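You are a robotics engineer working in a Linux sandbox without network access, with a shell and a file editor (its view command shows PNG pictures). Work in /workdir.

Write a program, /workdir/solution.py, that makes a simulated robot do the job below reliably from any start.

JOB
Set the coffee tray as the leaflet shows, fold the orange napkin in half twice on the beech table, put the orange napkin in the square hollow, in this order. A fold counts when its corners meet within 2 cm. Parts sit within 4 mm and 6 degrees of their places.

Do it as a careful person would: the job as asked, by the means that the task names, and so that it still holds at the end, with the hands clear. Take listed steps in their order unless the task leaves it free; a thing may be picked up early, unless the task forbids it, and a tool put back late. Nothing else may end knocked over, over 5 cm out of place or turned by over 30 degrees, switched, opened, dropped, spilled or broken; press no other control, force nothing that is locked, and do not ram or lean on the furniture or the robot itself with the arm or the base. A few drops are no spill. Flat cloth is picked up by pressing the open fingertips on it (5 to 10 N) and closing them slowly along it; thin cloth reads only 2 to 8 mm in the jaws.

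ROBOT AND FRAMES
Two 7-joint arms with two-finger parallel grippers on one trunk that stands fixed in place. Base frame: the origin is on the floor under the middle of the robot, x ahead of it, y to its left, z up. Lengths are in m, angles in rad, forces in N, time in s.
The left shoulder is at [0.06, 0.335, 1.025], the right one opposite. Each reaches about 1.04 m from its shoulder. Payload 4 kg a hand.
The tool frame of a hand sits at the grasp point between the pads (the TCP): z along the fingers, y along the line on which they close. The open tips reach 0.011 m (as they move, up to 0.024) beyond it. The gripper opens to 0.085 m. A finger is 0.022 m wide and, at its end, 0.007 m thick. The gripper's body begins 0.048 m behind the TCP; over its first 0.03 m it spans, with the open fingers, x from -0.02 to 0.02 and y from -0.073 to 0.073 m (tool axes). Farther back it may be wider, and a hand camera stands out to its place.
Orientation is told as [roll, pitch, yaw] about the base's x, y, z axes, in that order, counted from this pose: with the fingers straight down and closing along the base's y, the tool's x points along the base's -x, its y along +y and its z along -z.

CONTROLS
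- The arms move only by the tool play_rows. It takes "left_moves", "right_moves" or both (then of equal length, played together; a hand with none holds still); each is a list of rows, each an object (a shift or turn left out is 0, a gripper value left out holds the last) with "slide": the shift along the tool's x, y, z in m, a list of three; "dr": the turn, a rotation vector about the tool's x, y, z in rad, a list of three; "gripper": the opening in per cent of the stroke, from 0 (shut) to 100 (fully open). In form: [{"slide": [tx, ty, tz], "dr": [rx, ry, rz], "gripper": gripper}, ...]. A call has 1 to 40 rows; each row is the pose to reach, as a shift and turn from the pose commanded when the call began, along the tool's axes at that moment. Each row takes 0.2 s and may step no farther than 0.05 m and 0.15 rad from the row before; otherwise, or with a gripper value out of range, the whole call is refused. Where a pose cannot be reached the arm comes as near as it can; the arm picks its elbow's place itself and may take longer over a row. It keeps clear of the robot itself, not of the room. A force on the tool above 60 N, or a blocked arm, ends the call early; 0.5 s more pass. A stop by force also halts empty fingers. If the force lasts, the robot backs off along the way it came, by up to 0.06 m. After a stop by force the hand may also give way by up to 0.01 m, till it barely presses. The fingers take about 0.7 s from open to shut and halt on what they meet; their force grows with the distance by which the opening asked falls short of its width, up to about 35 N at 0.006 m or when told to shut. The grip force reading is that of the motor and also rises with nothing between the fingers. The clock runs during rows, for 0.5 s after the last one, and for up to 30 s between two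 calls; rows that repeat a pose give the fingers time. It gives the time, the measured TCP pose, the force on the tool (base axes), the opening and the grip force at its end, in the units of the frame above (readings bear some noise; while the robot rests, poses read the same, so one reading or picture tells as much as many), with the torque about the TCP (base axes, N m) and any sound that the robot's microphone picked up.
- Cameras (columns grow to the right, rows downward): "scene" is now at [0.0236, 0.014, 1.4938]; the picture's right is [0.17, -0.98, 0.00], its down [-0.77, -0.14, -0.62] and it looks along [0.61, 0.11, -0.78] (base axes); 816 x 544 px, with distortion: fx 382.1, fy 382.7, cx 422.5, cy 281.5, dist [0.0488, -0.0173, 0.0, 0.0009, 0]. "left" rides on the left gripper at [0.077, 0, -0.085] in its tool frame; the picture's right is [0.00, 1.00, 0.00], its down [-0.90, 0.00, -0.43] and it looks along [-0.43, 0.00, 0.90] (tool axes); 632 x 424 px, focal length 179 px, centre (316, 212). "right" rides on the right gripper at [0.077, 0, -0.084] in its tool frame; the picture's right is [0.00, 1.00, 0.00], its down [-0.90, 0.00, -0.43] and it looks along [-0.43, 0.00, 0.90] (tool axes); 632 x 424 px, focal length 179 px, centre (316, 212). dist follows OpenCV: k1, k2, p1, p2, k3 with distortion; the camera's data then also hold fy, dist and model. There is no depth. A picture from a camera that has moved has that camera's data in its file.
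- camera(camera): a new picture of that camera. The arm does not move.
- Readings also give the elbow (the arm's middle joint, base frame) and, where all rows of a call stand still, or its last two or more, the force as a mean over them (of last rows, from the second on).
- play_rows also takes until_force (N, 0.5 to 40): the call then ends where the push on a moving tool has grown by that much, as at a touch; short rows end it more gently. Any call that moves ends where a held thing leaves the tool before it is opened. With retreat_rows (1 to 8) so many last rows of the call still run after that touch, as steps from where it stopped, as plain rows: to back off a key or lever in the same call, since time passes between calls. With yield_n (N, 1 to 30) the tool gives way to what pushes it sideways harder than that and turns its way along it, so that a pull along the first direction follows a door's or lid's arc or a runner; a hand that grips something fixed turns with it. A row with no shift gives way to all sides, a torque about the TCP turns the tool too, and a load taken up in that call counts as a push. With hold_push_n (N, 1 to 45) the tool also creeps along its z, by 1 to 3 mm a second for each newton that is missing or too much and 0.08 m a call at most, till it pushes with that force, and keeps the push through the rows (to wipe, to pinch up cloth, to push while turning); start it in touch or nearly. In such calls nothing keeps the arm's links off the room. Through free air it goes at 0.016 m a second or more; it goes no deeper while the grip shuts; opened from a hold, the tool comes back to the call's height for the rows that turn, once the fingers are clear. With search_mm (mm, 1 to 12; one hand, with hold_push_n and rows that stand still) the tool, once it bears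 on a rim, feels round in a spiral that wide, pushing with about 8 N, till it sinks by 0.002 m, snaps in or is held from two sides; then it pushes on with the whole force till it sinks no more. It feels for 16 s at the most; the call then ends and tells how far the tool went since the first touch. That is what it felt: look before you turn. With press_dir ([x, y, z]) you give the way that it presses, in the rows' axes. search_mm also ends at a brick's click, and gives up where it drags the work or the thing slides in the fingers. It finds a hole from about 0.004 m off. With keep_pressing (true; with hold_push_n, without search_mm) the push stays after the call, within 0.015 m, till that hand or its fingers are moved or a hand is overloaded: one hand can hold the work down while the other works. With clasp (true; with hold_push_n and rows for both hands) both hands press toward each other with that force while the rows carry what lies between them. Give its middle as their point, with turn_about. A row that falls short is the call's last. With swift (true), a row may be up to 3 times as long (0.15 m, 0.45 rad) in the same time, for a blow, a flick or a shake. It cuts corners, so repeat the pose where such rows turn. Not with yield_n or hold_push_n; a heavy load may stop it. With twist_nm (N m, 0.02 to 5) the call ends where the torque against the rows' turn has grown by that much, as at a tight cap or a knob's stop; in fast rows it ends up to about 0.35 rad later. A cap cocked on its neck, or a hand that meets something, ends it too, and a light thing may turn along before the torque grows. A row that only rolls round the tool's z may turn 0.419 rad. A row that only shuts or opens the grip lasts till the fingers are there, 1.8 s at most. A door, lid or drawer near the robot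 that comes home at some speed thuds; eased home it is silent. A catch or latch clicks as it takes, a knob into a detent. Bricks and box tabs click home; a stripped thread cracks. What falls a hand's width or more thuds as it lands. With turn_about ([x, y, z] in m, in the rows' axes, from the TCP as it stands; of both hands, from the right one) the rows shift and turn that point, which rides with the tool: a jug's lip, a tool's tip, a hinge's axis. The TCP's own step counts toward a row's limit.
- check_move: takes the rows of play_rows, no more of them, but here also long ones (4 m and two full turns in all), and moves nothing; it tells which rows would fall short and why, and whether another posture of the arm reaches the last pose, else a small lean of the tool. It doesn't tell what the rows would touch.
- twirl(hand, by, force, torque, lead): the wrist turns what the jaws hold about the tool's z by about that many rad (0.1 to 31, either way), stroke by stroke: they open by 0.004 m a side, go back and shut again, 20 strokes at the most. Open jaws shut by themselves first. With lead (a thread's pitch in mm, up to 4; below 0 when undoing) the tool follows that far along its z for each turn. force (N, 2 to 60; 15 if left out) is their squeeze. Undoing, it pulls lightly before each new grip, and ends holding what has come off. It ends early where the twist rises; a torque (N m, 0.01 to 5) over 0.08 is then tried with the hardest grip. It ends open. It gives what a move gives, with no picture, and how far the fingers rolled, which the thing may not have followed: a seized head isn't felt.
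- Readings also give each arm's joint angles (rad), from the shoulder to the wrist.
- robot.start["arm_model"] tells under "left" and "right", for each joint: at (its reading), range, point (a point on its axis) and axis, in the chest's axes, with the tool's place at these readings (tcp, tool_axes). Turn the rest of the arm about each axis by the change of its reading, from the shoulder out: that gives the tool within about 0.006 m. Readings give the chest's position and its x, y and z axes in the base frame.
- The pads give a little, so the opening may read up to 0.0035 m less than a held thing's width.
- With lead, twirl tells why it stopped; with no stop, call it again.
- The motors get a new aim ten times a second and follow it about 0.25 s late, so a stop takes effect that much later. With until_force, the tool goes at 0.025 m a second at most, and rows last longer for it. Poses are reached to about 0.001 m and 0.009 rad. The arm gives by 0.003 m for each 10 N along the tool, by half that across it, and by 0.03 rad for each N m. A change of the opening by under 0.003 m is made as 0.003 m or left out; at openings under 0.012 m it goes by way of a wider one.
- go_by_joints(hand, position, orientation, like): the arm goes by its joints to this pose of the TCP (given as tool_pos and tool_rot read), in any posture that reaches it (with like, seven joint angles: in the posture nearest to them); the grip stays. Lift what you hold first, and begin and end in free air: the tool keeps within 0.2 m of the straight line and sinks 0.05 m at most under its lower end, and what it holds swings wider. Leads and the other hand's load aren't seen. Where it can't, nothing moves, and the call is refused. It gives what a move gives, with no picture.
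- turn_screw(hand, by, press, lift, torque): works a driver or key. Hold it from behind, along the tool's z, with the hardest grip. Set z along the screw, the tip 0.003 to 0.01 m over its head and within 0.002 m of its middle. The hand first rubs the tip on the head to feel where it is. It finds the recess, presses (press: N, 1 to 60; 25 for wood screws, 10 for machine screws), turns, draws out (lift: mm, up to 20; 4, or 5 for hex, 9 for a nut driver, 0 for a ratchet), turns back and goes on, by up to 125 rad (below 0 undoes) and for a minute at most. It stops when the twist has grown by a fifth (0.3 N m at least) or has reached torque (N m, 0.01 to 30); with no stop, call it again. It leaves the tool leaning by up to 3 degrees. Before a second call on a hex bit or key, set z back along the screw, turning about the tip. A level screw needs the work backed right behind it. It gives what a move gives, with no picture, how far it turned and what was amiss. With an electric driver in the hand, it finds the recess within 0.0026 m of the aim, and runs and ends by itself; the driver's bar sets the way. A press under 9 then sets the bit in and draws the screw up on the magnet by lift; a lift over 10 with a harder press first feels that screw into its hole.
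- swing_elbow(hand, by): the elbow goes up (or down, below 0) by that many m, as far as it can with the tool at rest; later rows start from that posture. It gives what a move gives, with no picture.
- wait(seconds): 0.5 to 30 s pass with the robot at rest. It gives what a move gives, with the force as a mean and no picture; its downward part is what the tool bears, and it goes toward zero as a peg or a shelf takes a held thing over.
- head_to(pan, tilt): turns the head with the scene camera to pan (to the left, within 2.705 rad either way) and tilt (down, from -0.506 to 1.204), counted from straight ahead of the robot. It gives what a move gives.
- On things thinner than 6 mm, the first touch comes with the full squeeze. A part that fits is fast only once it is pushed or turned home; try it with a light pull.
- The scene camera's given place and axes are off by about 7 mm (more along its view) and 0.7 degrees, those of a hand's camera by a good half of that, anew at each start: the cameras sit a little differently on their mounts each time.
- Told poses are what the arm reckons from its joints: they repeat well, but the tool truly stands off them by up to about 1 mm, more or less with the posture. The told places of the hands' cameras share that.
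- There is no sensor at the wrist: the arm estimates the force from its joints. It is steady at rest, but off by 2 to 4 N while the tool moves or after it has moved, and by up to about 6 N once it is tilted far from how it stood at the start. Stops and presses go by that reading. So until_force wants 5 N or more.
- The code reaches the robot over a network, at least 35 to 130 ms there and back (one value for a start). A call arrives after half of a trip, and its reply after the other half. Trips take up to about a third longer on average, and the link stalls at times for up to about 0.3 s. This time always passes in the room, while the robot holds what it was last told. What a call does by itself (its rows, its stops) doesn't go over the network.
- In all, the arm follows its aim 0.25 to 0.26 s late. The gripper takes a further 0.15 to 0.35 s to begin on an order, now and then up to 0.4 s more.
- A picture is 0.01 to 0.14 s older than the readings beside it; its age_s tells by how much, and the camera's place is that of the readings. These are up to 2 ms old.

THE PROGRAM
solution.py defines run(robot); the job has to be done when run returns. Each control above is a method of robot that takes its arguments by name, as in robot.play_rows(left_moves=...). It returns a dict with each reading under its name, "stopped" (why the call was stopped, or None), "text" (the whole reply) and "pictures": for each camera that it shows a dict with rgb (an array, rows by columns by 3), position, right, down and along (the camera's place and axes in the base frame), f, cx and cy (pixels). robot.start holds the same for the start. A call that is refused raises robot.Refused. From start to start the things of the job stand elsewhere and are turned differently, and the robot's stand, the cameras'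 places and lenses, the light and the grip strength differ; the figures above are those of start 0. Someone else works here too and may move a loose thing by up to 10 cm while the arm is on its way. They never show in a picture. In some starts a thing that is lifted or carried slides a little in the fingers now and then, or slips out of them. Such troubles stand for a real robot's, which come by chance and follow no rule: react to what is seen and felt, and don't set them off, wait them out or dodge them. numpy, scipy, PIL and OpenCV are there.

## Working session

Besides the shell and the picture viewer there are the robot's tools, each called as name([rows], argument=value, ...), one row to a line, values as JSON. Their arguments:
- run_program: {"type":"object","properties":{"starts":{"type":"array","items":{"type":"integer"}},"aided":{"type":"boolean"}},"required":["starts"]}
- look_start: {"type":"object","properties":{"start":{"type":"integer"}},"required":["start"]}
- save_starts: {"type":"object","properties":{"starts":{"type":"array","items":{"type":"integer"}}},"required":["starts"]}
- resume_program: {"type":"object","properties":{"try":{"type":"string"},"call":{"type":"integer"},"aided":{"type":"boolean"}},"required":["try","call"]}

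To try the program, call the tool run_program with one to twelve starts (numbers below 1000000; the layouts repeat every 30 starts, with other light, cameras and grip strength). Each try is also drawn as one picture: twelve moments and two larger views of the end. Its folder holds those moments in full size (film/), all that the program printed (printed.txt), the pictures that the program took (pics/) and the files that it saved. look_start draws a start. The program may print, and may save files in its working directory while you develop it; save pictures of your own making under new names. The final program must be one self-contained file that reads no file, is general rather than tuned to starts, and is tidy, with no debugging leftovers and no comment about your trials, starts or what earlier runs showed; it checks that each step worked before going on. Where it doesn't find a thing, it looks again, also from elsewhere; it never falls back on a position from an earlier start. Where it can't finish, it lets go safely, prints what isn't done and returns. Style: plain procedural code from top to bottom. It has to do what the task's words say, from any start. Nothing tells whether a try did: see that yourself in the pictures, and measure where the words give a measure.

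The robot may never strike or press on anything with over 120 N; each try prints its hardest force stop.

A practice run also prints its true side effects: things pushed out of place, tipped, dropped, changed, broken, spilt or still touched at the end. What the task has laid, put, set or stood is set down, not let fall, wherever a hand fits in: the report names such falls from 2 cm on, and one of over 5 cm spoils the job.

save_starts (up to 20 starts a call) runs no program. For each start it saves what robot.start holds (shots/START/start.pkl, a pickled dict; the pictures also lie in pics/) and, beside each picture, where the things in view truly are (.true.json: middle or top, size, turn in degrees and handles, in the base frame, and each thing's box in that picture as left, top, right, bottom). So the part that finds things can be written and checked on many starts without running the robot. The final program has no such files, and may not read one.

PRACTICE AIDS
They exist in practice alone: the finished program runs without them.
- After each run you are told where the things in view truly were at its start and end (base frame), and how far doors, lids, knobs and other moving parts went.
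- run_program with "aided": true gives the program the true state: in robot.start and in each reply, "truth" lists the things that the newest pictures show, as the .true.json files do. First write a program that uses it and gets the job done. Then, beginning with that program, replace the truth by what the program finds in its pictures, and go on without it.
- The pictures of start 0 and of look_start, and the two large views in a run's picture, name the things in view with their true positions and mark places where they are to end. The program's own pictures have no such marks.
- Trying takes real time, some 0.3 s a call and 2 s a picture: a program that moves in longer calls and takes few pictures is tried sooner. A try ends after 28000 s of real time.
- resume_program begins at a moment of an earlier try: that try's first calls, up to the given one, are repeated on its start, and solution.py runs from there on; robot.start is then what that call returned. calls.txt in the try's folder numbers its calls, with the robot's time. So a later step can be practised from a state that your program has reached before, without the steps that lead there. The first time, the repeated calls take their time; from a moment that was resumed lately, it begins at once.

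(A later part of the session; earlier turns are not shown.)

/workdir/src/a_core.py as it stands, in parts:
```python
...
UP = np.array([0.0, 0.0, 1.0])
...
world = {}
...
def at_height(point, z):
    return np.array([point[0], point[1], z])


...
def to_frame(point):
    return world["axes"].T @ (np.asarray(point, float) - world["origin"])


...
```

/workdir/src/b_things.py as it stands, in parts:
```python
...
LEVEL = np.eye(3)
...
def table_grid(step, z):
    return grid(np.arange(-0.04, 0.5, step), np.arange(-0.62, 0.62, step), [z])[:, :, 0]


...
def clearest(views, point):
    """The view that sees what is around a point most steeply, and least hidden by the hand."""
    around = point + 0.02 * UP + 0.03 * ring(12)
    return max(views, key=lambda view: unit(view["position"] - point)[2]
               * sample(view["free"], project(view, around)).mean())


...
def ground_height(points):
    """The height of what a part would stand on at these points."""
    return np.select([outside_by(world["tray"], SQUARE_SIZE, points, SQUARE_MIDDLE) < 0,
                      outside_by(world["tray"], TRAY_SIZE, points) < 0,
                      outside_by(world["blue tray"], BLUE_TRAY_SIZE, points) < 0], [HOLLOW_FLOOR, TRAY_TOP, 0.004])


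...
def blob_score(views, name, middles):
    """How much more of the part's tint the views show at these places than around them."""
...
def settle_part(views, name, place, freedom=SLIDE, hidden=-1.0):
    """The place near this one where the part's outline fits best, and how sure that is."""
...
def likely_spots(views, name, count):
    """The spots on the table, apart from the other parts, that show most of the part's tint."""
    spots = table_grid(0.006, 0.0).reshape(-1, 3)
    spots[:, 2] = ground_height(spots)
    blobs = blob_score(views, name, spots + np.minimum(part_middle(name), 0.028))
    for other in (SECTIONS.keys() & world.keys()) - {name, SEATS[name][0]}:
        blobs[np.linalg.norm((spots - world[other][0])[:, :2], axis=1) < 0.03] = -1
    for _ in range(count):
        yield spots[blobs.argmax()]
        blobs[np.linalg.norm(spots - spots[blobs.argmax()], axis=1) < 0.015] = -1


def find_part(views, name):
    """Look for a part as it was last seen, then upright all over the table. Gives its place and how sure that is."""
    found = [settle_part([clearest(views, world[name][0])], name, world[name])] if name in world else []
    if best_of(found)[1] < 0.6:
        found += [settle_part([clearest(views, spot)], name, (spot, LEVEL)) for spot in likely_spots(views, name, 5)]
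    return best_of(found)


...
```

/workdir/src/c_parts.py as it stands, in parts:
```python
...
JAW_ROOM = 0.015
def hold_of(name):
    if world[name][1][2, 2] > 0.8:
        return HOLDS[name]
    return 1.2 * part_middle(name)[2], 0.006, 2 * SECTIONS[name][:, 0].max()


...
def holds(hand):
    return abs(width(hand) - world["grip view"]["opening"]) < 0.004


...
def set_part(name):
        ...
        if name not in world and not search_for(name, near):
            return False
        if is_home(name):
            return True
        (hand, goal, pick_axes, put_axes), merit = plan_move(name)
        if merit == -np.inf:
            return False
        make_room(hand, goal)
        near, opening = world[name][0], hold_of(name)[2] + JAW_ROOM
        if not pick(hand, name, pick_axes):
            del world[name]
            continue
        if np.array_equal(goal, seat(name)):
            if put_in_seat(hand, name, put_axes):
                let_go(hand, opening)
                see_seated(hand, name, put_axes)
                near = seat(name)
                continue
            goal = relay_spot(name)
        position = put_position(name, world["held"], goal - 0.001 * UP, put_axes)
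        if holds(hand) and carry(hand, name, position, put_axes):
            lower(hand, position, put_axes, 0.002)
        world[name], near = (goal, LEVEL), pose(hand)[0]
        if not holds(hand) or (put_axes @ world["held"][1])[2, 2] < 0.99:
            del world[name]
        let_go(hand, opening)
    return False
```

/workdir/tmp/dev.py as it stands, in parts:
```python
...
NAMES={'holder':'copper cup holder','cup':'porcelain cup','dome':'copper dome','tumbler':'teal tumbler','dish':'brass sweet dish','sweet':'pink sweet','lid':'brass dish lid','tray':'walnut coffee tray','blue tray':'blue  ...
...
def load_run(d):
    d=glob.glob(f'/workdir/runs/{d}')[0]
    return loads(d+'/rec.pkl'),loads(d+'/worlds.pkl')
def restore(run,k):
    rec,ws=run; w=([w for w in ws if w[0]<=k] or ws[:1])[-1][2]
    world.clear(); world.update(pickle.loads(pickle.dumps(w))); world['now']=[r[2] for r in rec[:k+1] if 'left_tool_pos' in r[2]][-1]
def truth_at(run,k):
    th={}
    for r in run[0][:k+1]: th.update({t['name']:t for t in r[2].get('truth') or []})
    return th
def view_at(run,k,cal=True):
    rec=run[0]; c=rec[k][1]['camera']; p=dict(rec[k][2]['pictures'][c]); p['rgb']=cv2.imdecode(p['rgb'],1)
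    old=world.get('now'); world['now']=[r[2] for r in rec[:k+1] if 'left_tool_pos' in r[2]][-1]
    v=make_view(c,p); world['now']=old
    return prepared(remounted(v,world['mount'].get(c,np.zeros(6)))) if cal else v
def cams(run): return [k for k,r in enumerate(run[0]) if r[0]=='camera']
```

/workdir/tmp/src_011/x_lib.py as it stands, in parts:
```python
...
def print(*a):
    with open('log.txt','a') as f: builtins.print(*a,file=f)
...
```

```bash
cd /workdir && head -40 runs/012_start16/log.txt | grep -v "cam " | cut -c1-170; for s in 0 2 4 7 8 9 11 15 16; do echo "== $s: $(grep -c '> pick' runs/012_start$s/log.txt) picks; slid: $(grep 'has_slid' runs/012_start$s/log.txt | awk '{print $3":"$4":"$5}' | grep True | tr '\n' ' ')"; done
```

```text
 /workdir/runs/012_start16 16
 #1 t1/2 head_to 
 < find_table  True 0.4350 
 #4 t5/9  L6 [189.5, 246.9, 213.5] R(h2.76 t0.10) F[2, -1, -1] w85.2 R6 [192.2, -271.0, 213.5] R(h3.00 t0.10) F[0, 2, 0] w85.2 
 #9 t9/17  L9 [99.4, 223.7, 196.4] R(h1.94 t0.45) F[1, -1, 0] w85.2 R9 [109.8, -314.6, 196.1] R(h2.18 t0.45) F[1, 2, -1] w85.2 
 #14 t14/27  L9 [166.9, 231.4, 211.4] R(h1.17 t0.00) F[0, -1, 1] w85.2 R9 [174.9, -291.1, 212.2] R(h1.41 t0.01) F[0, 1, 1] w85.2 
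 #19 t18/37  L8 [108.1, 248.9, 201.8] R(h0.26 t0.20) F[1, 0, 0] w85.2 R8 [112.4, -288.2, 201.5] R(h0.51 t0.20) F[2, 0, 0] w85.2 
 #24 t23/48  L8 [62.3, 270.1, 180.0] R(h-0.59 t0.45) F[-1, 1, 0] w85.2 R8 [63.6, -278.1, 179.9] R(h-0.35 t0.45) F[1, 0, -1] w85.2 
 < find_mount  ([0.0008, 0.0018, -0.0016, -0.0081, 0.0102, -0.0003], True)  
 < find_mount  ([0.0017, -0.0007, 0.0026, -0.0057, -0.0042, -0.0013], True)  
 > take_stock ((<view>, <view>, <view>, <view>, <view>, <view>)) 
  < find_tray tray True  ([0.2018, -0.3002, 0.0], R(h-0.00 t0.00))
  < find_tray blue tray True  ([0.209, 0.343, 0.0], R(h-0.03 t0.00))
  < find_part holder (([0.1743, 0.2565, 0.004], R(h0.00 t0.00)), 0.4931)  
  < find_part cup (([0.1858, 0.3434, 0.004], R(h0.00 t0.00)), 0.7844)  
  < find_part dome (([0.2554, 0.2614, 0.004], R(h0.00 t0.00)), 0.6571)  
  < find_part tumbler (([0.2681, 0.3437, 0.004], R(h0.00 t0.00)), 0.8707)  
  < find_part dish (([-0.0174, -0.6098, 0.0], R(h0.00 t0.00)), 0.2887)  
  < find_part sweet (([0.1359, 0.4325, 0.004], R(h0.00 t0.00)), 1.0000)  
  < find_part lid (([0.211, 0.4291, 0.004], R(h0.00 t0.00)), 0.7568)  
 < take_stock  True  
 > set_part (holder) 
  < plan_carry holder ((right, [0.3003, -0.2343, 0.008], R(h-0.71 t0.00), R(h-1.28 t0.00)), -inf)  ([0.1743, 0.2565, 0.004], R(h0.00 t0.00))
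  < relay_spot holder [0.19, -0.115, 0.0]  ([0.1743, 0.2565, 0.004], R(h0.00 t0.00))
  < plan_carry holder ((left, [0.19, -0.115, 0.0], R(h0.10 t0.00), R(h-0.48 t0.00)), 5.1905)  ([0.1743, 0.2565, 0.004], R(h0.00 t0.00))
  #29 t37/88  R11 [15.7, -627.8, 259.5] R(h-0.01 t0.20) F[0, 1, 1] w85.2 
  > pick (left, holder, R(h0.10 t0.00)) 
   #30 t39/91  L9 [108.7, 250.7, 114.6] R(h0.10 t0.00) F[1, -1, -1] w85.2 
== 0: 18 picks; slid: 
== 2: 19 picks; slid: 
== 4: 19 picks; slid: 
== 7: 19 picks; slid: dome:True:0.4615 dish:True:0.3033 
== 8: 17 picks; slid: cup:True:0.2977 
== 9: 18 picks; slid: 
== 11: 15 picks; slid: cup:True:0.3475 
== 15: 17 picks; slid: 
== 16: 9 picks; slid: tumbler:True:0.1827 
```

```bash
cd /workdir && cat > tmp/t20.py <<'E'
exec(open('/workdir/tmp/dev.py').read())
run=load_run('012_start16'); restore(run,29); th=truth_at(run,29)
ks=[k for k in cams(run) if 9<=k<29]
V=[view_at(run,k) for k in ks]; V=[v for v in V if v['camera']=='left'][1:]+[v for v in V if v['camera']=='right'][1:]
p=at_height(to_frame(th[NAMES['dish']]['centre']),0.004); print(p)
for n in ('dish','sweet','lid'): world.pop(n,None)
for s in likely_spots(V,'dish',12): print(s, blob_score(V,'dish',(s+0.017*UP)[None]), settle_part([clearest(V,s)],'dish',(s,LEVEL))[1])
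print(blob_score(V,'dish',(p+0.017*UP)[None]), [settle_part([v],'dish',(p,LEVEL))[1] for v in V])
E
python3 tmp/t20.py
```

```text
[0.2865 0.4271 0.004 ]
[ 0.014 -0.62   0.   ] [0.8633] 0.25084477015430057
[-0.016 -0.62   0.   ] [0.8308] 0.2886979077740361
[-0.034 -0.614  0.   ] [0.5918] 0.1632656717161678
[ 0.002 -0.608  0.   ] [0.5632] 0.17128025364301477
[0.122 0.046 0.   ] [0.5581] 0.12571428571428572
[-0.022 -0.602  0.   ] [0.5126] 0.2587080674101941
[ 0.02  -0.602  0.   ] [0.502] 0.213224787422927
[0.29  0.436 0.004] [0.4762] 0.6871165644171779
[0.14  0.058 0.   ] [0.4613] 0.1206896551724138
[ 0.032 -0.62   0.   ] [0.4588] 0.261706961532818
[0.206 0.424 0.004] [0.4424] 0.2471264367816092
[0.17  0.088 0.   ] [0.4363] 0.10919540229885058
[0.4616] [np.float64(0.0), np.float64(0.7864077669902912), np.float64(0.6380368098159509), np.float64(0.0), np.float64(0.0), np.float64(0.0)]
```

```bash
cd /workdir && python3 - <<'E'
import re
s=open('src/b_things.py').read()
s=s.replace("spots = table_grid(0.006, 0.0).reshape(-1, 3)\n    spots[:, 2] = ground_height(spots)\n    blobs","spots = table_grid(0.006, 0.0)[8:, 6:-6].reshape(-1, 3)\n    spots[:, 2] = ground_height(spots)\n    blobs")
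s=s.replace("likely_spots(views, name, 5)","likely_spots(views, name, 8)")
open('src/b_things.py','w').write(s)
s=open('src/c_parts.py').read()
s=s.replace("near, opening = world[name][0], hold_of(name)[2] + JAW_ROOM\n","(near, lay), opening = world[name], hold_of(name)[2] + JAW_ROOM\n")
s=s.replace("if not holds(hand) or (put_axes @ world[\"held\"][1])[2, 2] < 0.99:","if not holds(hand) or lay[2, 2] < 0.9:")
open('src/c_parts.py','w').write(s)
E
cat src/x_lib.py src/x3.py src/x4.py
```

```text
import numpy as np, pickle, time, cv2
from scipy.spatial.transform import Rotation as Rot
R0=np.diag([-1.,1.,-1.])
S={}
PICS={}
def rot(r=0,p=0,y=0): return Rot.from_euler('xyz',[r,p,y]).as_matrix()@R0
def pose(h): return np.array(S['r'][h+'_tool_pos']),rot(*S['r'][h+'_tool_rot'])
def init(robot): S['robot']=robot; S['r']=robot.start
def nap(r=None):
    for t in (r or S['r']).get('truth') or []:
        if 'napkin' in t['name']: return t
def report(tag,hs):
    r=S['r']
    print(f"[{r['clock']}] {tag} {time.time()-S['t']:.1f}s",*[f"{h} p{r[h+'_tool_pos']} r{r[h+'_tool_rot']} F{r[h+'_ft_force']} w{r[h+'_width']} g{r[h+'_gripper_force']}" for h in hs],r['stopped'],[l for l in r['text'].split('\n') if not l.startswith(('left','right','chest','head','clock'))])
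def play(rows,**kw):
    S['t']=time.time()
    S['r']=S['robot'].play_rows(**{h+'_moves':v for h,v in rows.items()},**kw); report('play',list(rows))
def go(step=0.04,opts={},nmin=1,**goals):
    n=nmin
    for h,(p,R,g) in goals.items():
        p0,Ra=pose(h); n=max(n,int(np.linalg.norm(np.array(p)-p0)/step)+1,int(Rot.from_matrix(Ra.T@R).magnitude()/0.13)+1)
    n=min(n,40)
    kw={}
    for h,(p,R,g) in goals.items():
        p0,Ra=pose(h); d=Ra.T@(np.array(p)-p0); w=Rot.from_matrix(Ra.T@R).as_rotvec()
        kw[h]=[dict(slide=(d*(i+1)/n).tolist(),dr=(w*(i+1)/n).tolist(),**({} if g is None else dict(gripper=g))) for i in range(n)]
    play(kw,**opts)
def cam(n,c):
    r=S['robot'].camera(camera=c); PICS[n]=r['pictures'][c]; PICS[n]['truth']=r.get('truth'); PICS[n]['state']={k:v for k,v in S['r'].items() if k not in('pictures','truth')}
    t=nap(r)
    if t: print(n,t['own_corners'],t.get('lies_open'),{k:v for k,v in t.items() if k not in ('own_corners','lies_open','name','box','corners')})
    pickle.dump(PICS,open('pics.pkl','wb'))
    return t
def tool(heading,tilt,roll=0):
    return Rot.from_euler('z',heading).as_matrix()@Rot.from_euler('y',-tilt).as_matrix()@np.diag([1.,-1,-1])@Rot.from_euler('z',roll).as_matrix()
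def project(pic,P):
    d=np.asarray(P,float)-pic['position']; z=np.maximum(d@pic['along'],1e-3); x=d@pic['right']/z; y=d@pic['down']/z
    k1,k2,p1,p2,k3=pic.get('dist',np.zeros(5)); r2=np.minimum(x*x+y*y,3); k=1+r2*(k1+r2*(k2+r2*k3))
    xd=x*k+2*p1*x*y+p2*(r2+2*x*x); yd=y*k+p1*(r2+2*y*y)+2*p2*x*y
    return np.stack([pic['f']*xd+pic['cx'],pic.get('fy',pic['f'])*yd+pic['cy']],-1)
def topview(pic,x0=0.42,x1=1.0,y0=-0.15,y1=0.45,z=0.742,res=0.001):
    X,Y=np.meshgrid(np.arange(x1,x0,-res),np.arange(y1,y0,-res),indexing='ij')
    P=np.stack([X,Y,X*0+z],-1); uv=project(pic,P).astype(np.float32)
    return cv2.remap(pic['rgb'],uv[...,0],uv[...,1],cv2.INTER_CUBIC),P
def napmask(im):
    f=cv2.GaussianBlur(im.astype(np.float32),(0,0),1.5); R,G,B=f[...,0],f[...,1],f[...,2]
    m=((R-G)/np.maximum(R-B,10)>0.58)&(np.log((R+3)/(G+3))>0.38)&(R>120)
    m=cv2.morphologyEx(m.astype(np.uint8),cv2.MORPH_CLOSE,np.ones((9,9)))
    c=max(cv2.findContours(m,0,1)[0],key=cv2.contourArea)
    return c[:,0]
def joints():
    r=S['r']; print('   J',r['left_joint angles'],r['left_elbow'],r['right_joint angles'],r['right_elbow'])
def path(step=0.04,opts={},**goals):
    cur={h:pose(h) for h in goals}; out={h:[] for h in goals}
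    for k in range(len(next(iter(goals.values())))):
        n=1
        for h in goals:
            p,R,g=goals[h][k]; p0,Ra=cur[h]; n=max(n,int(np.linalg.norm(np.array(p)-p0)/step)+1,int(Rot.from_matrix(Ra.T@R).magnitude()/0.14)+1)
        for h in goals:
            p,R,g=goals[h][k]; p=np.array(p,float); p0,Ra=cur[h]; w=Rot.from_matrix(Ra.T@R).as_rotvec()
            out[h]+=[(p0+(p-p0)*(i+1)/n,Ra@Rot.from_rotvec(w*(i+1)/n).as_matrix(),g) for i in range(n)]; cur[h]=(p,R)
    N=len(out[h])
    for a in range(0,N,40):
        kw={}
        for h in goals:
            p0,Ra=pose(h)
            if a: p0,Ra,_=out[h][a-1]
            kw[h]=[dict(slide=(Ra.T@(p-p0)).tolist(),dr=Rot.from_matrix(Ra.T@R).as_rotvec().tolist(),**({} if g is None else dict(gripper=g))) for p,R,g in out[h][a:a+40]]
        play(kw,**opts)
        if S['r']['stopped']: break
def tipto(p,R,reach=0.023):
    return np.array(p,float)-R[:,2]*reach+np.array([0,0,0.011*abs(R[2,0])])
def pinch(h,xy,R,op=40,force=7):
    p=tipto([xy[0],xy[1],0.74],R)
    path(**{h:[(p+[0,0,0.09],R,op),(p+[0,0,0.012],R,op)]})
    Ra=pose(h)[1]
    play({h:[dict(gripper=g) for g in [op]*5+list(np.linspace(op,0,5)[1:])]},hold_push_n=force,press_dir=(Ra.T@[0,0,-1.]).tolist())
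def park():
    l,r=pose('left')[0],pose('right')[0]
    L,Rr=np.array([0.55,0.5,1.0]),np.array([0.55,-0.3,1.0])
    path(left=[((l+L)/2,rot(0,0,-1.6),50),(L,tool(-0.3,0.4),50)],right=[((r+Rr)/2,rot(0,0,-1.5),50),(Rr,tool(0.3,0.4),50)])
    joints()
import builtins
def print(*a):
    with open('log.txt','a') as f: builtins.print(*a,file=f)
SH={'left':np.array([0.06,0.335,1.025]),'right':np.array([0.06,-0.335,1.025])}
def truth():
    return np.array(cam('t%d'%len(PICS),'scene')['own_corners'])
def orient(h,xy,close_dir,mint=0.0):
    az=np.arctan2(*(np.array(xy)-SH[h][:2])[::-1])
    hd=np.arctan2(close_dir[1],close_dir[0])+np.pi/2
    hd=az+(hd-az+np.pi/2)%np.pi-np.pi/2
    for t in np.arange(mint,0.9,0.05):
        R=tool(hd,t); W=tipto([*xy,0.74],R)-0.3095*R[:,2]
        if np.linalg.norm(W+[0,0,0.08]-SH[h])<0.715: break
    print('orient',h,np.round(xy,3),round(hd,2),round(t,2))
    return R
def pinch(h,xy,R,op=50,force=7):
    p=tipto([xy[0],xy[1],0.74],R)
    path(**{h:[(p+[0,0,0.08],R,op),(p+[0,0,0.004],R,op)]})
    cam('pa%d'%S.setdefault('n',0),h)
    Ra=pose(h)[1]
    play({h:[dict(gripper=g) for g in [op]*3+list(np.linspace(op,0,6)[1:])]},hold_push_n=force,press_dir=(Ra.T@[0,0,-1.]).tolist())
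    path(**{h:[(p+[0,0,0.03],R,0)]})
    cam('pb%d'%S['n'],h); S['n']+=1
    return S['r'][h+'_width']>0.0004
def tp(p,R): return np.array(p,float)-R[:,2]*0.02
def pinch2(goal,op=45,force=7):
    ps={h:tipto([*xy,0.74],R) for h,(xy,R) in goal.items()}
    path(**{h:[(ps[h]+[0,0,0.08],R,op),(ps[h]+[0,0,0.003],R,op)] for h,(xy,R) in goal.items()});joints()
    for h in goal:
        Ra=pose(h)[1]
        play({h:[dict(gripper=g) for g in [op]*3+list(np.linspace(op,0,6)[1:])]},hold_push_n=force,press_dir=(Ra.T@[0,0,-1.]).tolist())
def away(op=50):
    path(**{h:[(pose(h)[0]+[0,0,0.08],pose(h)[1],None),(p,R,op)] for h,p,R in (('left',[0.55,0.5,1.0],tool(-0.3,0.4)),('right',[0.55,-0.3,1.0],tool(0.3,0.4)))})
def unit(v): return v/np.linalg.norm(v)
def corner_pinch(h,k):
    for inset,across in ((0.022,True),(0.02,False),(0.035,True)):
        t=cam('t%d'%len(PICS),'scene'); c=np.array(t['own_corners'])[k,:2]
        d=np.array(t['centre'][:2])-c; d/=np.linalg.norm(d)
        xy=c+d*inset
        if pinch(h,xy,orient(h,xy,[-d[1],d[0]] if across else d),op=55): return True
    raise Exception('no pinch')
def run(robot):
    init(robot); park()
    t=cam('s0','scene'); c=np.array(t['centre'][:2])-[0.04,0]
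    R=orient('left',c,[0,1]); assert pinch('left',c,R,op=35)
    RL,RR=tool(-0.7,0.9),tool(0.7,0.9)
    path(left=[(tp([*c,0.9],R),R,0),(tp([0.7,0.08,1.17],RL),RL,0)])
    robot.wait(seconds=1)
    C=truth(); k=C[:,2].argmin(); d=1.17-C[k,2]; print('hang',d)
    e=np.array([-0.8,0.6,0]); p0=np.array([0.7,0.08,0.74+d]); RL3,RR3=tool(-0.7,0.4),tool(0.7,0.4)
    path(step=0.03,left=[(tp(p0,RL),RL,0),(tp(p0+(e-[0,0,1])*(d-0.06),RL3),RL3,0),(tp(p0+e*(d+0.03)-[0,0,d-0.05],RL3),RL3,0)])
    corner_pinch('right',k)
    w=(d-0.025)/2
    pl,Rl=pose('left');pr,Rr=pose('right')
    path(left=[(pl+[0,0,0.15],Rl,0),(tp([0.76,0.13+w,1.07],RL),RL,0)],right=[(pr+[0,0,0.15],Rr,0),(tp([0.76,0.13-w,1.07],RR),RR,0)]);joints()
    robot.wait(seconds=1)
    C=truth(); k2=C[:,2].argmin(); d=1.07-C[k2,2]; print('hang',d,k,k2); PICS['h1']=PICS[list(PICS)[-1]]
    L=lambda s,Ra,Rb:[(tp([0.76,0.13+s*w,0.74+d],Ra),Ra,0),(tp([0.76-d+0.05,0.13+s*w,0.79],Rb),Rb,0),(tp([0.76-d-0.03,0.13+s*w,0.765],Rb),Rb,0)]
    path(step=0.03,left=L(1,RL,RL3),right=L(-1,RR,RR3)); joints()
    play(dict(left=[dict(gripper=50)])); path(left=[(pose('left')[0]+[0,0.05,0.12],RL3,50)])
    cam('h2','scene')
    corner_pinch('left',k2)
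    w=0.133
    pl,Rl=pose('left');pr,Rr=pose('right')
    path(left=[(pl+[0,0,0.15],Rl,0),(tp([0.85,0.13+w,1.07],RL),RL,0)],right=[(pr+[0,0,0.15],Rr,0),(tp([0.85,0.13-w,1.07],RR),RR,0)]);joints()
    robot.wait(seconds=1);cam('h3','scene'); d=0.29
    L=lambda s,Ra,Rb:[(tp([0.85,0.13+s*w,0.74+d],Ra),Ra,0),(tp([0.85-d+0.05,0.13+s*w,0.79],Rb),Rb,0),(tp([0.85-d-0.04,0.13+s*w,0.755],Rb),Rb,0)]
    path(step=0.03,left=L(1,RL,RL3),right=L(-1,RR,RR3)); joints()
    cam('h4','scene')
    play(dict(left=[dict(gripper=50)],right=[dict(gripper=50)]))
    path(left=[(pose('left')[0]+[0,0,0.08],RL3,50),([0.55,0.5,1.0],tool(-0.3,0.4),50)],right=[(pose('right')[0]+[0,0,0.08],RR3,50),([0.55,-0.3,1.0],tool(0.3,0.4),50)])
    cam('h5','scene')
def opn(hs,op=45): play({h:[dict(gripper=g) for g in (op/2,op)] for h in hs})
def run(robot):
    init(robot)
    C=truth()[:,:2]; A,B,Cc,D=C
    ev=unit(Cc-D); eu=np.array([ev[1],-ev[0]]); hd=np.arctan2(eu[1],eu[0])
    # drag by far corners
    pl=Cc-0.016*eu-0.022*ev; pr=D-0.016*(eu-ev)
    RL=tool(hd-np.pi/2,0.1); RR=tool(hd+np.pi/4,0.45)
    pinch2(dict(left=(pl,RL),right=(pr,RR)))
    path(step=0.015,left=[(tipto([0.785,0.115+0.124,0.745],RL),RL,0)],right=[(tipto([0.785,0.115-0.128,0.745],RR),RR,0)])
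    opn(['left','right']); away()
    C=truth()[:,:2]; A,B,Cc,D=C; PICS['s0']=PICS[list(PICS)[-1]]
    ev=unit(Cc-D+B-A); eu=np.array([ev[1],-ev[0]]); hd=np.arctan2(eu[1],eu[0])
    iu,iv=0.014,0.03
    pl=B+iu*eu-iv*ev; pr=A+iu*eu+iv*ev
    RL=tool(hd-np.pi/2,0.3); RR=tool(hd+np.pi/2,0.3)
    pinch2(dict(left=(pl,RL),right=(pr,RR)))
    cam('l0','left');cam('r0','right')
    def arc(p,R,pts): return [(tipto([*(p+eu*a),0.742+b],R),R,0) for a,b in pts]
    pts=[(-0.02,0.03),(-0.05,0.09),(-0.02,0.13),(0.03,0.135)]
    path(step=0.02,left=arc(pl,RL,pts),right=arc(pr,RR,pts)); cam('l1','left');cam('r1','right');cam('s1','scene')
    pts=[(0.07,0.11),(0.11,0.07)]
    path(step=0.02,left=arc(pl,RL,pts),right=arc(pr,RR,pts)); cam('l2','left');cam('r2','right');C=np.array(cam('s2','scene')['own_corners'])[:,:2]
    A,B,Cc,D=C; pl=Cc-iu*eu-iv*ev; pr=D-iu*eu+iv*ev; pts=[(-0.01,0.025),(0,0.005)]
    path(step=0.02,left=arc(pl,RL,pts),right=arc(pr,RR,pts)); cam('l3','left');cam('r3','right');cam('s3','scene')
    opn(['left','right']);cam('l4','left');cam('r4','right')
    away(); C=np.array(cam('s4','scene')['own_corners'])[:,:2]; A,B,Cc,D=C
    ev=unit(Cc-D+B-A); eu=np.array([ev[1],-ev[0]]); hd=np.arctan2(eu[1],eu[0])
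    p=(B+Cc)/2-0.06*eu-0.018*ev; R=tool(hd,0.1)
    pinch2(dict(left=(p,R)),op=60); cam('l5','left')
    q=(A+D)/2-0.06*eu+0.018*ev
    path(step=0.02,left=[(tipto([*(p+(q-p)*a),0.742+b],R),R,0) for a,b in [(0.1,0.05),(0.3,0.105),(0.5,0.12),(0.7,0.1),(0.9,0.05),(1,0.008)]]); cam('l6','left');cam('s6','scene')
    opn(['left'],50);cam('l7','left'); away(); cam('s7','scene')
```

View /workdir/start0/pics/000_scene.png

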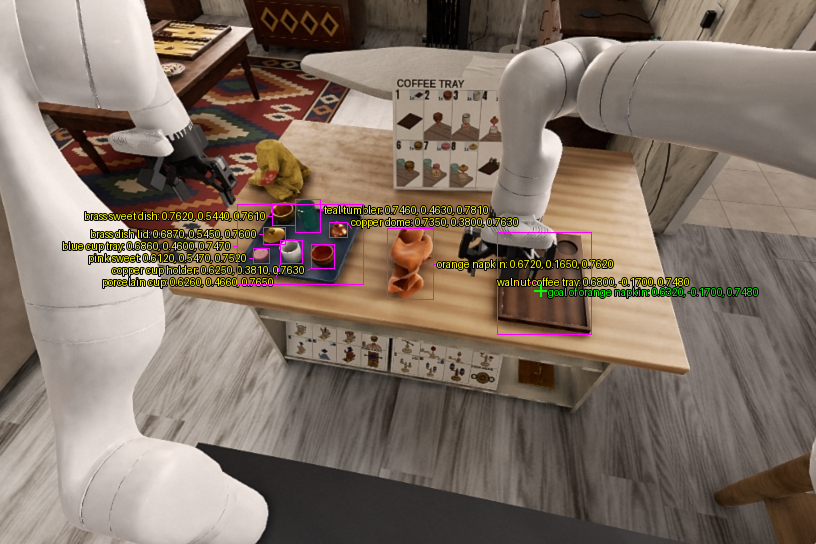

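```bash
cd /workdir && ls runs/006_start4 runs/006_start0 runs/008_start4 runs/008_start4/pics | head -80; cat tmp/mont.py
```

```text
runs/006_start0:
calls.txt
film
film.png
log.txt
pics
pics.pkl
printed.txt
solution.py

runs/006_start4:
calls.txt
film
film.png
log.txt
pics
pics.pkl
printed.txt
solution.py

runs/008_start4:
calls.txt
film
film.png
log.txt
pics
pics.pkl
printed.txt
solution.py

runs/008_start4/pics:
057_scene.json
057_scene.png
058_scene.json
058_scene.png
068_scene.json
068_scene.png
074_left.json
074_left.png
075_right.json
075_right.png
077_left.json
077_left.png
078_right.json
078_right.png
079_scene.json
079_scene.png
081_left.json
081_left.png
082_right.json
082_right.png
083_scene.json
083_scene.png
085_left.json
085_left.png
086_right.json
086_right.png
087_scene.json
087_scene.png
089_left.json
089_left.png
090_right.json
090_right.png
092_scene.json
092_scene.png
096_left.json
096_left.png
098_left.json
098_left.png
099_scene.json
099_scene.png
101_left.json
101_left.png
103_scene.json
103_scene.png
import pickle,cv2,numpy as np,sys,glob
d=sys.argv[1]
if d.isdigit(): d=glob.glob(f'/workdir/runs/{int(d):03d}_*')[0]
p=pickle.load(open(d+'/pics.pkl','rb'))
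names=sys.argv[2:] or list(p)
ims=[]
for n in names:
    im=p[n]['rgb'][:,:,::-1]
    im=im[::-1,::-1] if im.shape[0]==424 else im[0:424,92:724]
    im=im.copy(); cv2.putText(im,n,(5,25),0,0.8,(0,255,0),2); ims.append(im)
while len(ims)%3: ims.append(ims[0]*0)
cv2.imwrite('/workdir/tmp/a.jpg',np.vstack([np.hstack(ims[i:i+3]) for i in range(0,len(ims),3)]))
```

View /workdir/runs/006_start4/film.png

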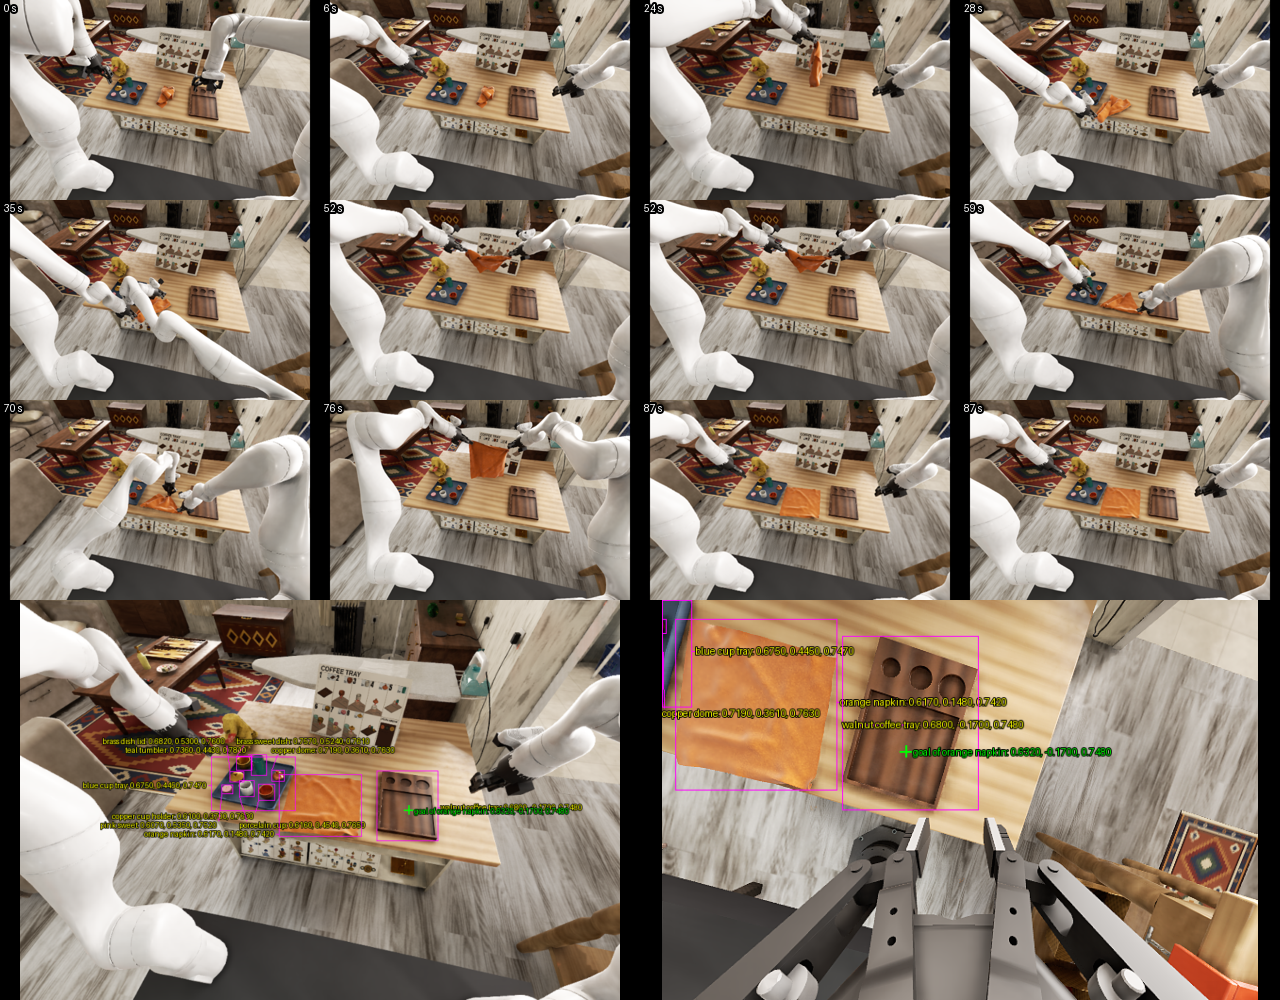

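View /workdir/runs/008_start4/film.png

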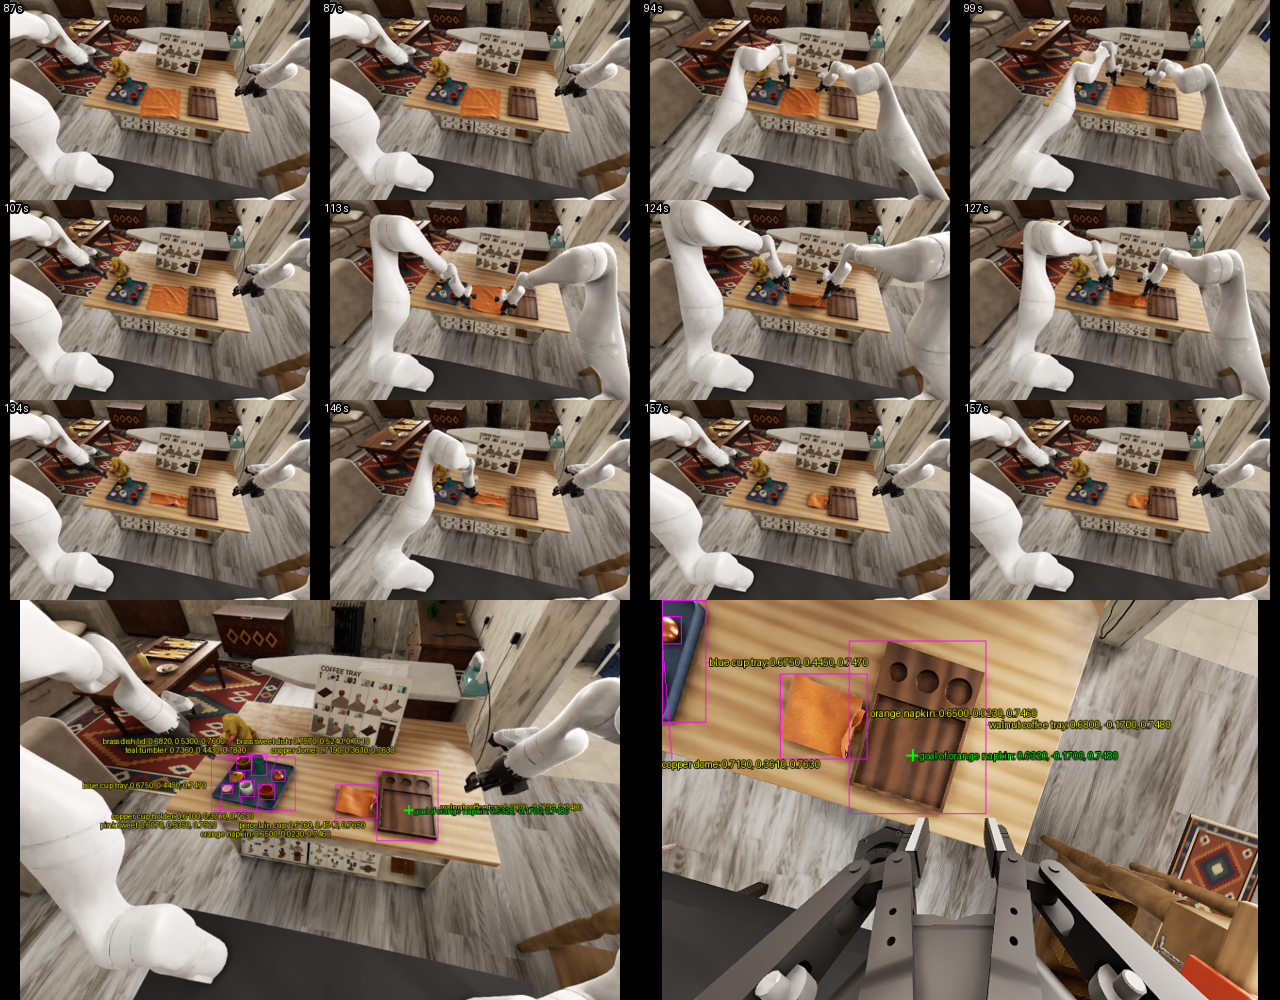

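```bash
cd /workdir && python3 tmp/mont.py runs/008_start4 l0 l1 l2 l3 l4 r4 l5 l6 l7 && grep -v "^\[" runs/008_start4/log.txt | cut -c1-260 | grep -v "  J" | head -30
```

```text
t0 [[0.505, -0.003, 0.745], [0.463, 0.274, 0.739], [0.755, 0.305, 0.741], [0.77, 0.016, 0.741]] 0.96 {'centre': [0.617, 0.148, 0.742], 'top_z': 0.754}
t1 [[0.527, -0.041, 0.741], [0.522, 0.246, 0.741], [0.799, 0.262, 0.741], [0.802, -0.025, 0.741]] 0.95 {'centre': [0.666, 0.108, 0.742], 'top_z': 0.752}
l0 [[0.53, -0.033, 0.742], [0.528, 0.241, 0.743], [0.789, 0.263, 0.741], [0.79, -0.022, 0.741]] 0.89 {'centre': [0.651, 0.109, 0.742], 'top_z': 0.757}
r0 [[0.531, -0.033, 0.742], [0.528, 0.241, 0.743], [0.789, 0.263, 0.741], [0.79, -0.022, 0.741]] 0.89 {'centre': [0.651, 0.109, 0.742], 'top_z': 0.757}
l1 [[0.557, -0.035, 0.871], [0.559, 0.243, 0.873], [0.708, 0.247, 0.741], [0.698, -0.038, 0.741]] 0.5 {'centre': [0.607, 0.1, 0.789], 'top_z': 0.887}
r1 [[0.557, -0.035, 0.871], [0.559, 0.243, 0.874], [0.708, 0.247, 0.741], [0.698, -0.038, 0.741]] 0.5 {'centre': [0.607, 0.1, 0.789], 'top_z': 0.887}
s1 [[0.557, -0.035, 0.871], [0.559, 0.243, 0.874], [0.708, 0.247, 0.741], [0.698, -0.038, 0.741]] 0.5 {'centre': [0.607, 0.1, 0.789], 'top_z': 0.887}
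l2 [[0.637, -0.033, 0.812], [0.638, 0.244, 0.814], [0.707, 0.247, 0.741], [0.698, -0.038, 0.741]] 0.42 {'centre': [0.641, 0.101, 0.762], 'top_z': 0.827}
r2 [[0.637, -0.033, 0.812], [0.638, 0.244, 0.814], [0.707, 0.247, 0.741], [0.698, -0.038, 0.741]] 0.42 {'centre': [0.641, 0.101, 0.762], 'top_z': 0.827}
s2 [[0.637, -0.033, 0.812], [0.638, 0.244, 0.814], [0.707, 0.247, 0.741], [0.698, -0.038, 0.741]] 0.42 {'centre': [0.641, 0.101, 0.762], 'top_z': 0.828}
l3 [[0.67, -0.032, 0.747], [0.684, 0.242, 0.748], [0.718, 0.244, 0.741], [0.706, -0.043, 0.743]] 0.42 {'centre': [0.659, 0.1, 0.744], 'top_z': 0.762}
r3 [[0.67, -0.032, 0.747], [0.684, 0.242, 0.748], [0.718, 0.244, 0.741], [0.706, -0.043, 0.743]] 0.42 {'centre': [0.659, 0.1, 0.744], 'top_z': 0.762}
s3 [[0.67, -0.032, 0.747], [0.684, 0.242, 0.748], [0.718, 0.244, 0.741], [0.706, -0.043, 0.743]] 0.42 {'centre': [0.659, 0.1, 0.744], 'top_z': 0.762}
l4 [[0.667, -0.038, 0.744], [0.679, 0.247, 0.744], [0.718, 0.244, 0.741], [0.706, -0.044, 0.742]] 0.42 {'centre': [0.659, 0.1, 0.744], 'top_z': 0.762}
r4 [[0.667, -0.038, 0.744], [0.679, 0.247, 0.744], [0.718, 0.244, 0.741], [0.706, -0.044, 0.742]] 0.42 {'centre': [0.659, 0.1, 0.744], 'top_z': 0.762}
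s4 [[0.667, -0.038, 0.744], [0.679, 0.247, 0.744], [0.718, 0.244, 0.741], [0.706, -0.044, 0.742]] 0.42 {'centre': [0.659, 0.1, 0.744], 'top_z': 0.762}
l5 [[0.661, -0.026, 0.744], [0.681, 0.259, 0.756], [0.714, 0.257, 0.741], [0.701, -0.034, 0.741]] 0.41 {'centre': [0.656, 0.112, 0.744], 'top_z': 0.766}
l6 [[0.654, -0.035, 0.742], [0.642, -0.037, 0.764], [0.686, 0.024, 0.753], [0.704, -0.038, 0.742]] 0.2 {'centre': [0.65, 0.027, 0.748], 'top_z': 0.778}
s6 [[0.654, -0.035, 0.742], [0.642, -0.037, 0.764], [0.686, 0.024, 0.753], [0.704, -0.038, 0.742]] 0.2 {'centre': [0.65, 0.027, 0.747], 'top_z': 0.778}
l7 [[0.654, -0.037, 0.742], [0.647, -0.052, 0.741], [0.705, -0.051, 0.759], [0.704, -0.039, 0.741]] 0.23 {'centre': [0.65, 0.023, 0.746], 'top_z': 0.762}
s7 [[0.654, -0.037, 0.742], [0.647, -0.052, 0.741], [0.705, -0.051, 0.759], [0.704, -0.039, 0.741]] 0.23 {'centre': [0.65, 0.023, 0.746], 'top_z': 0.762}
```

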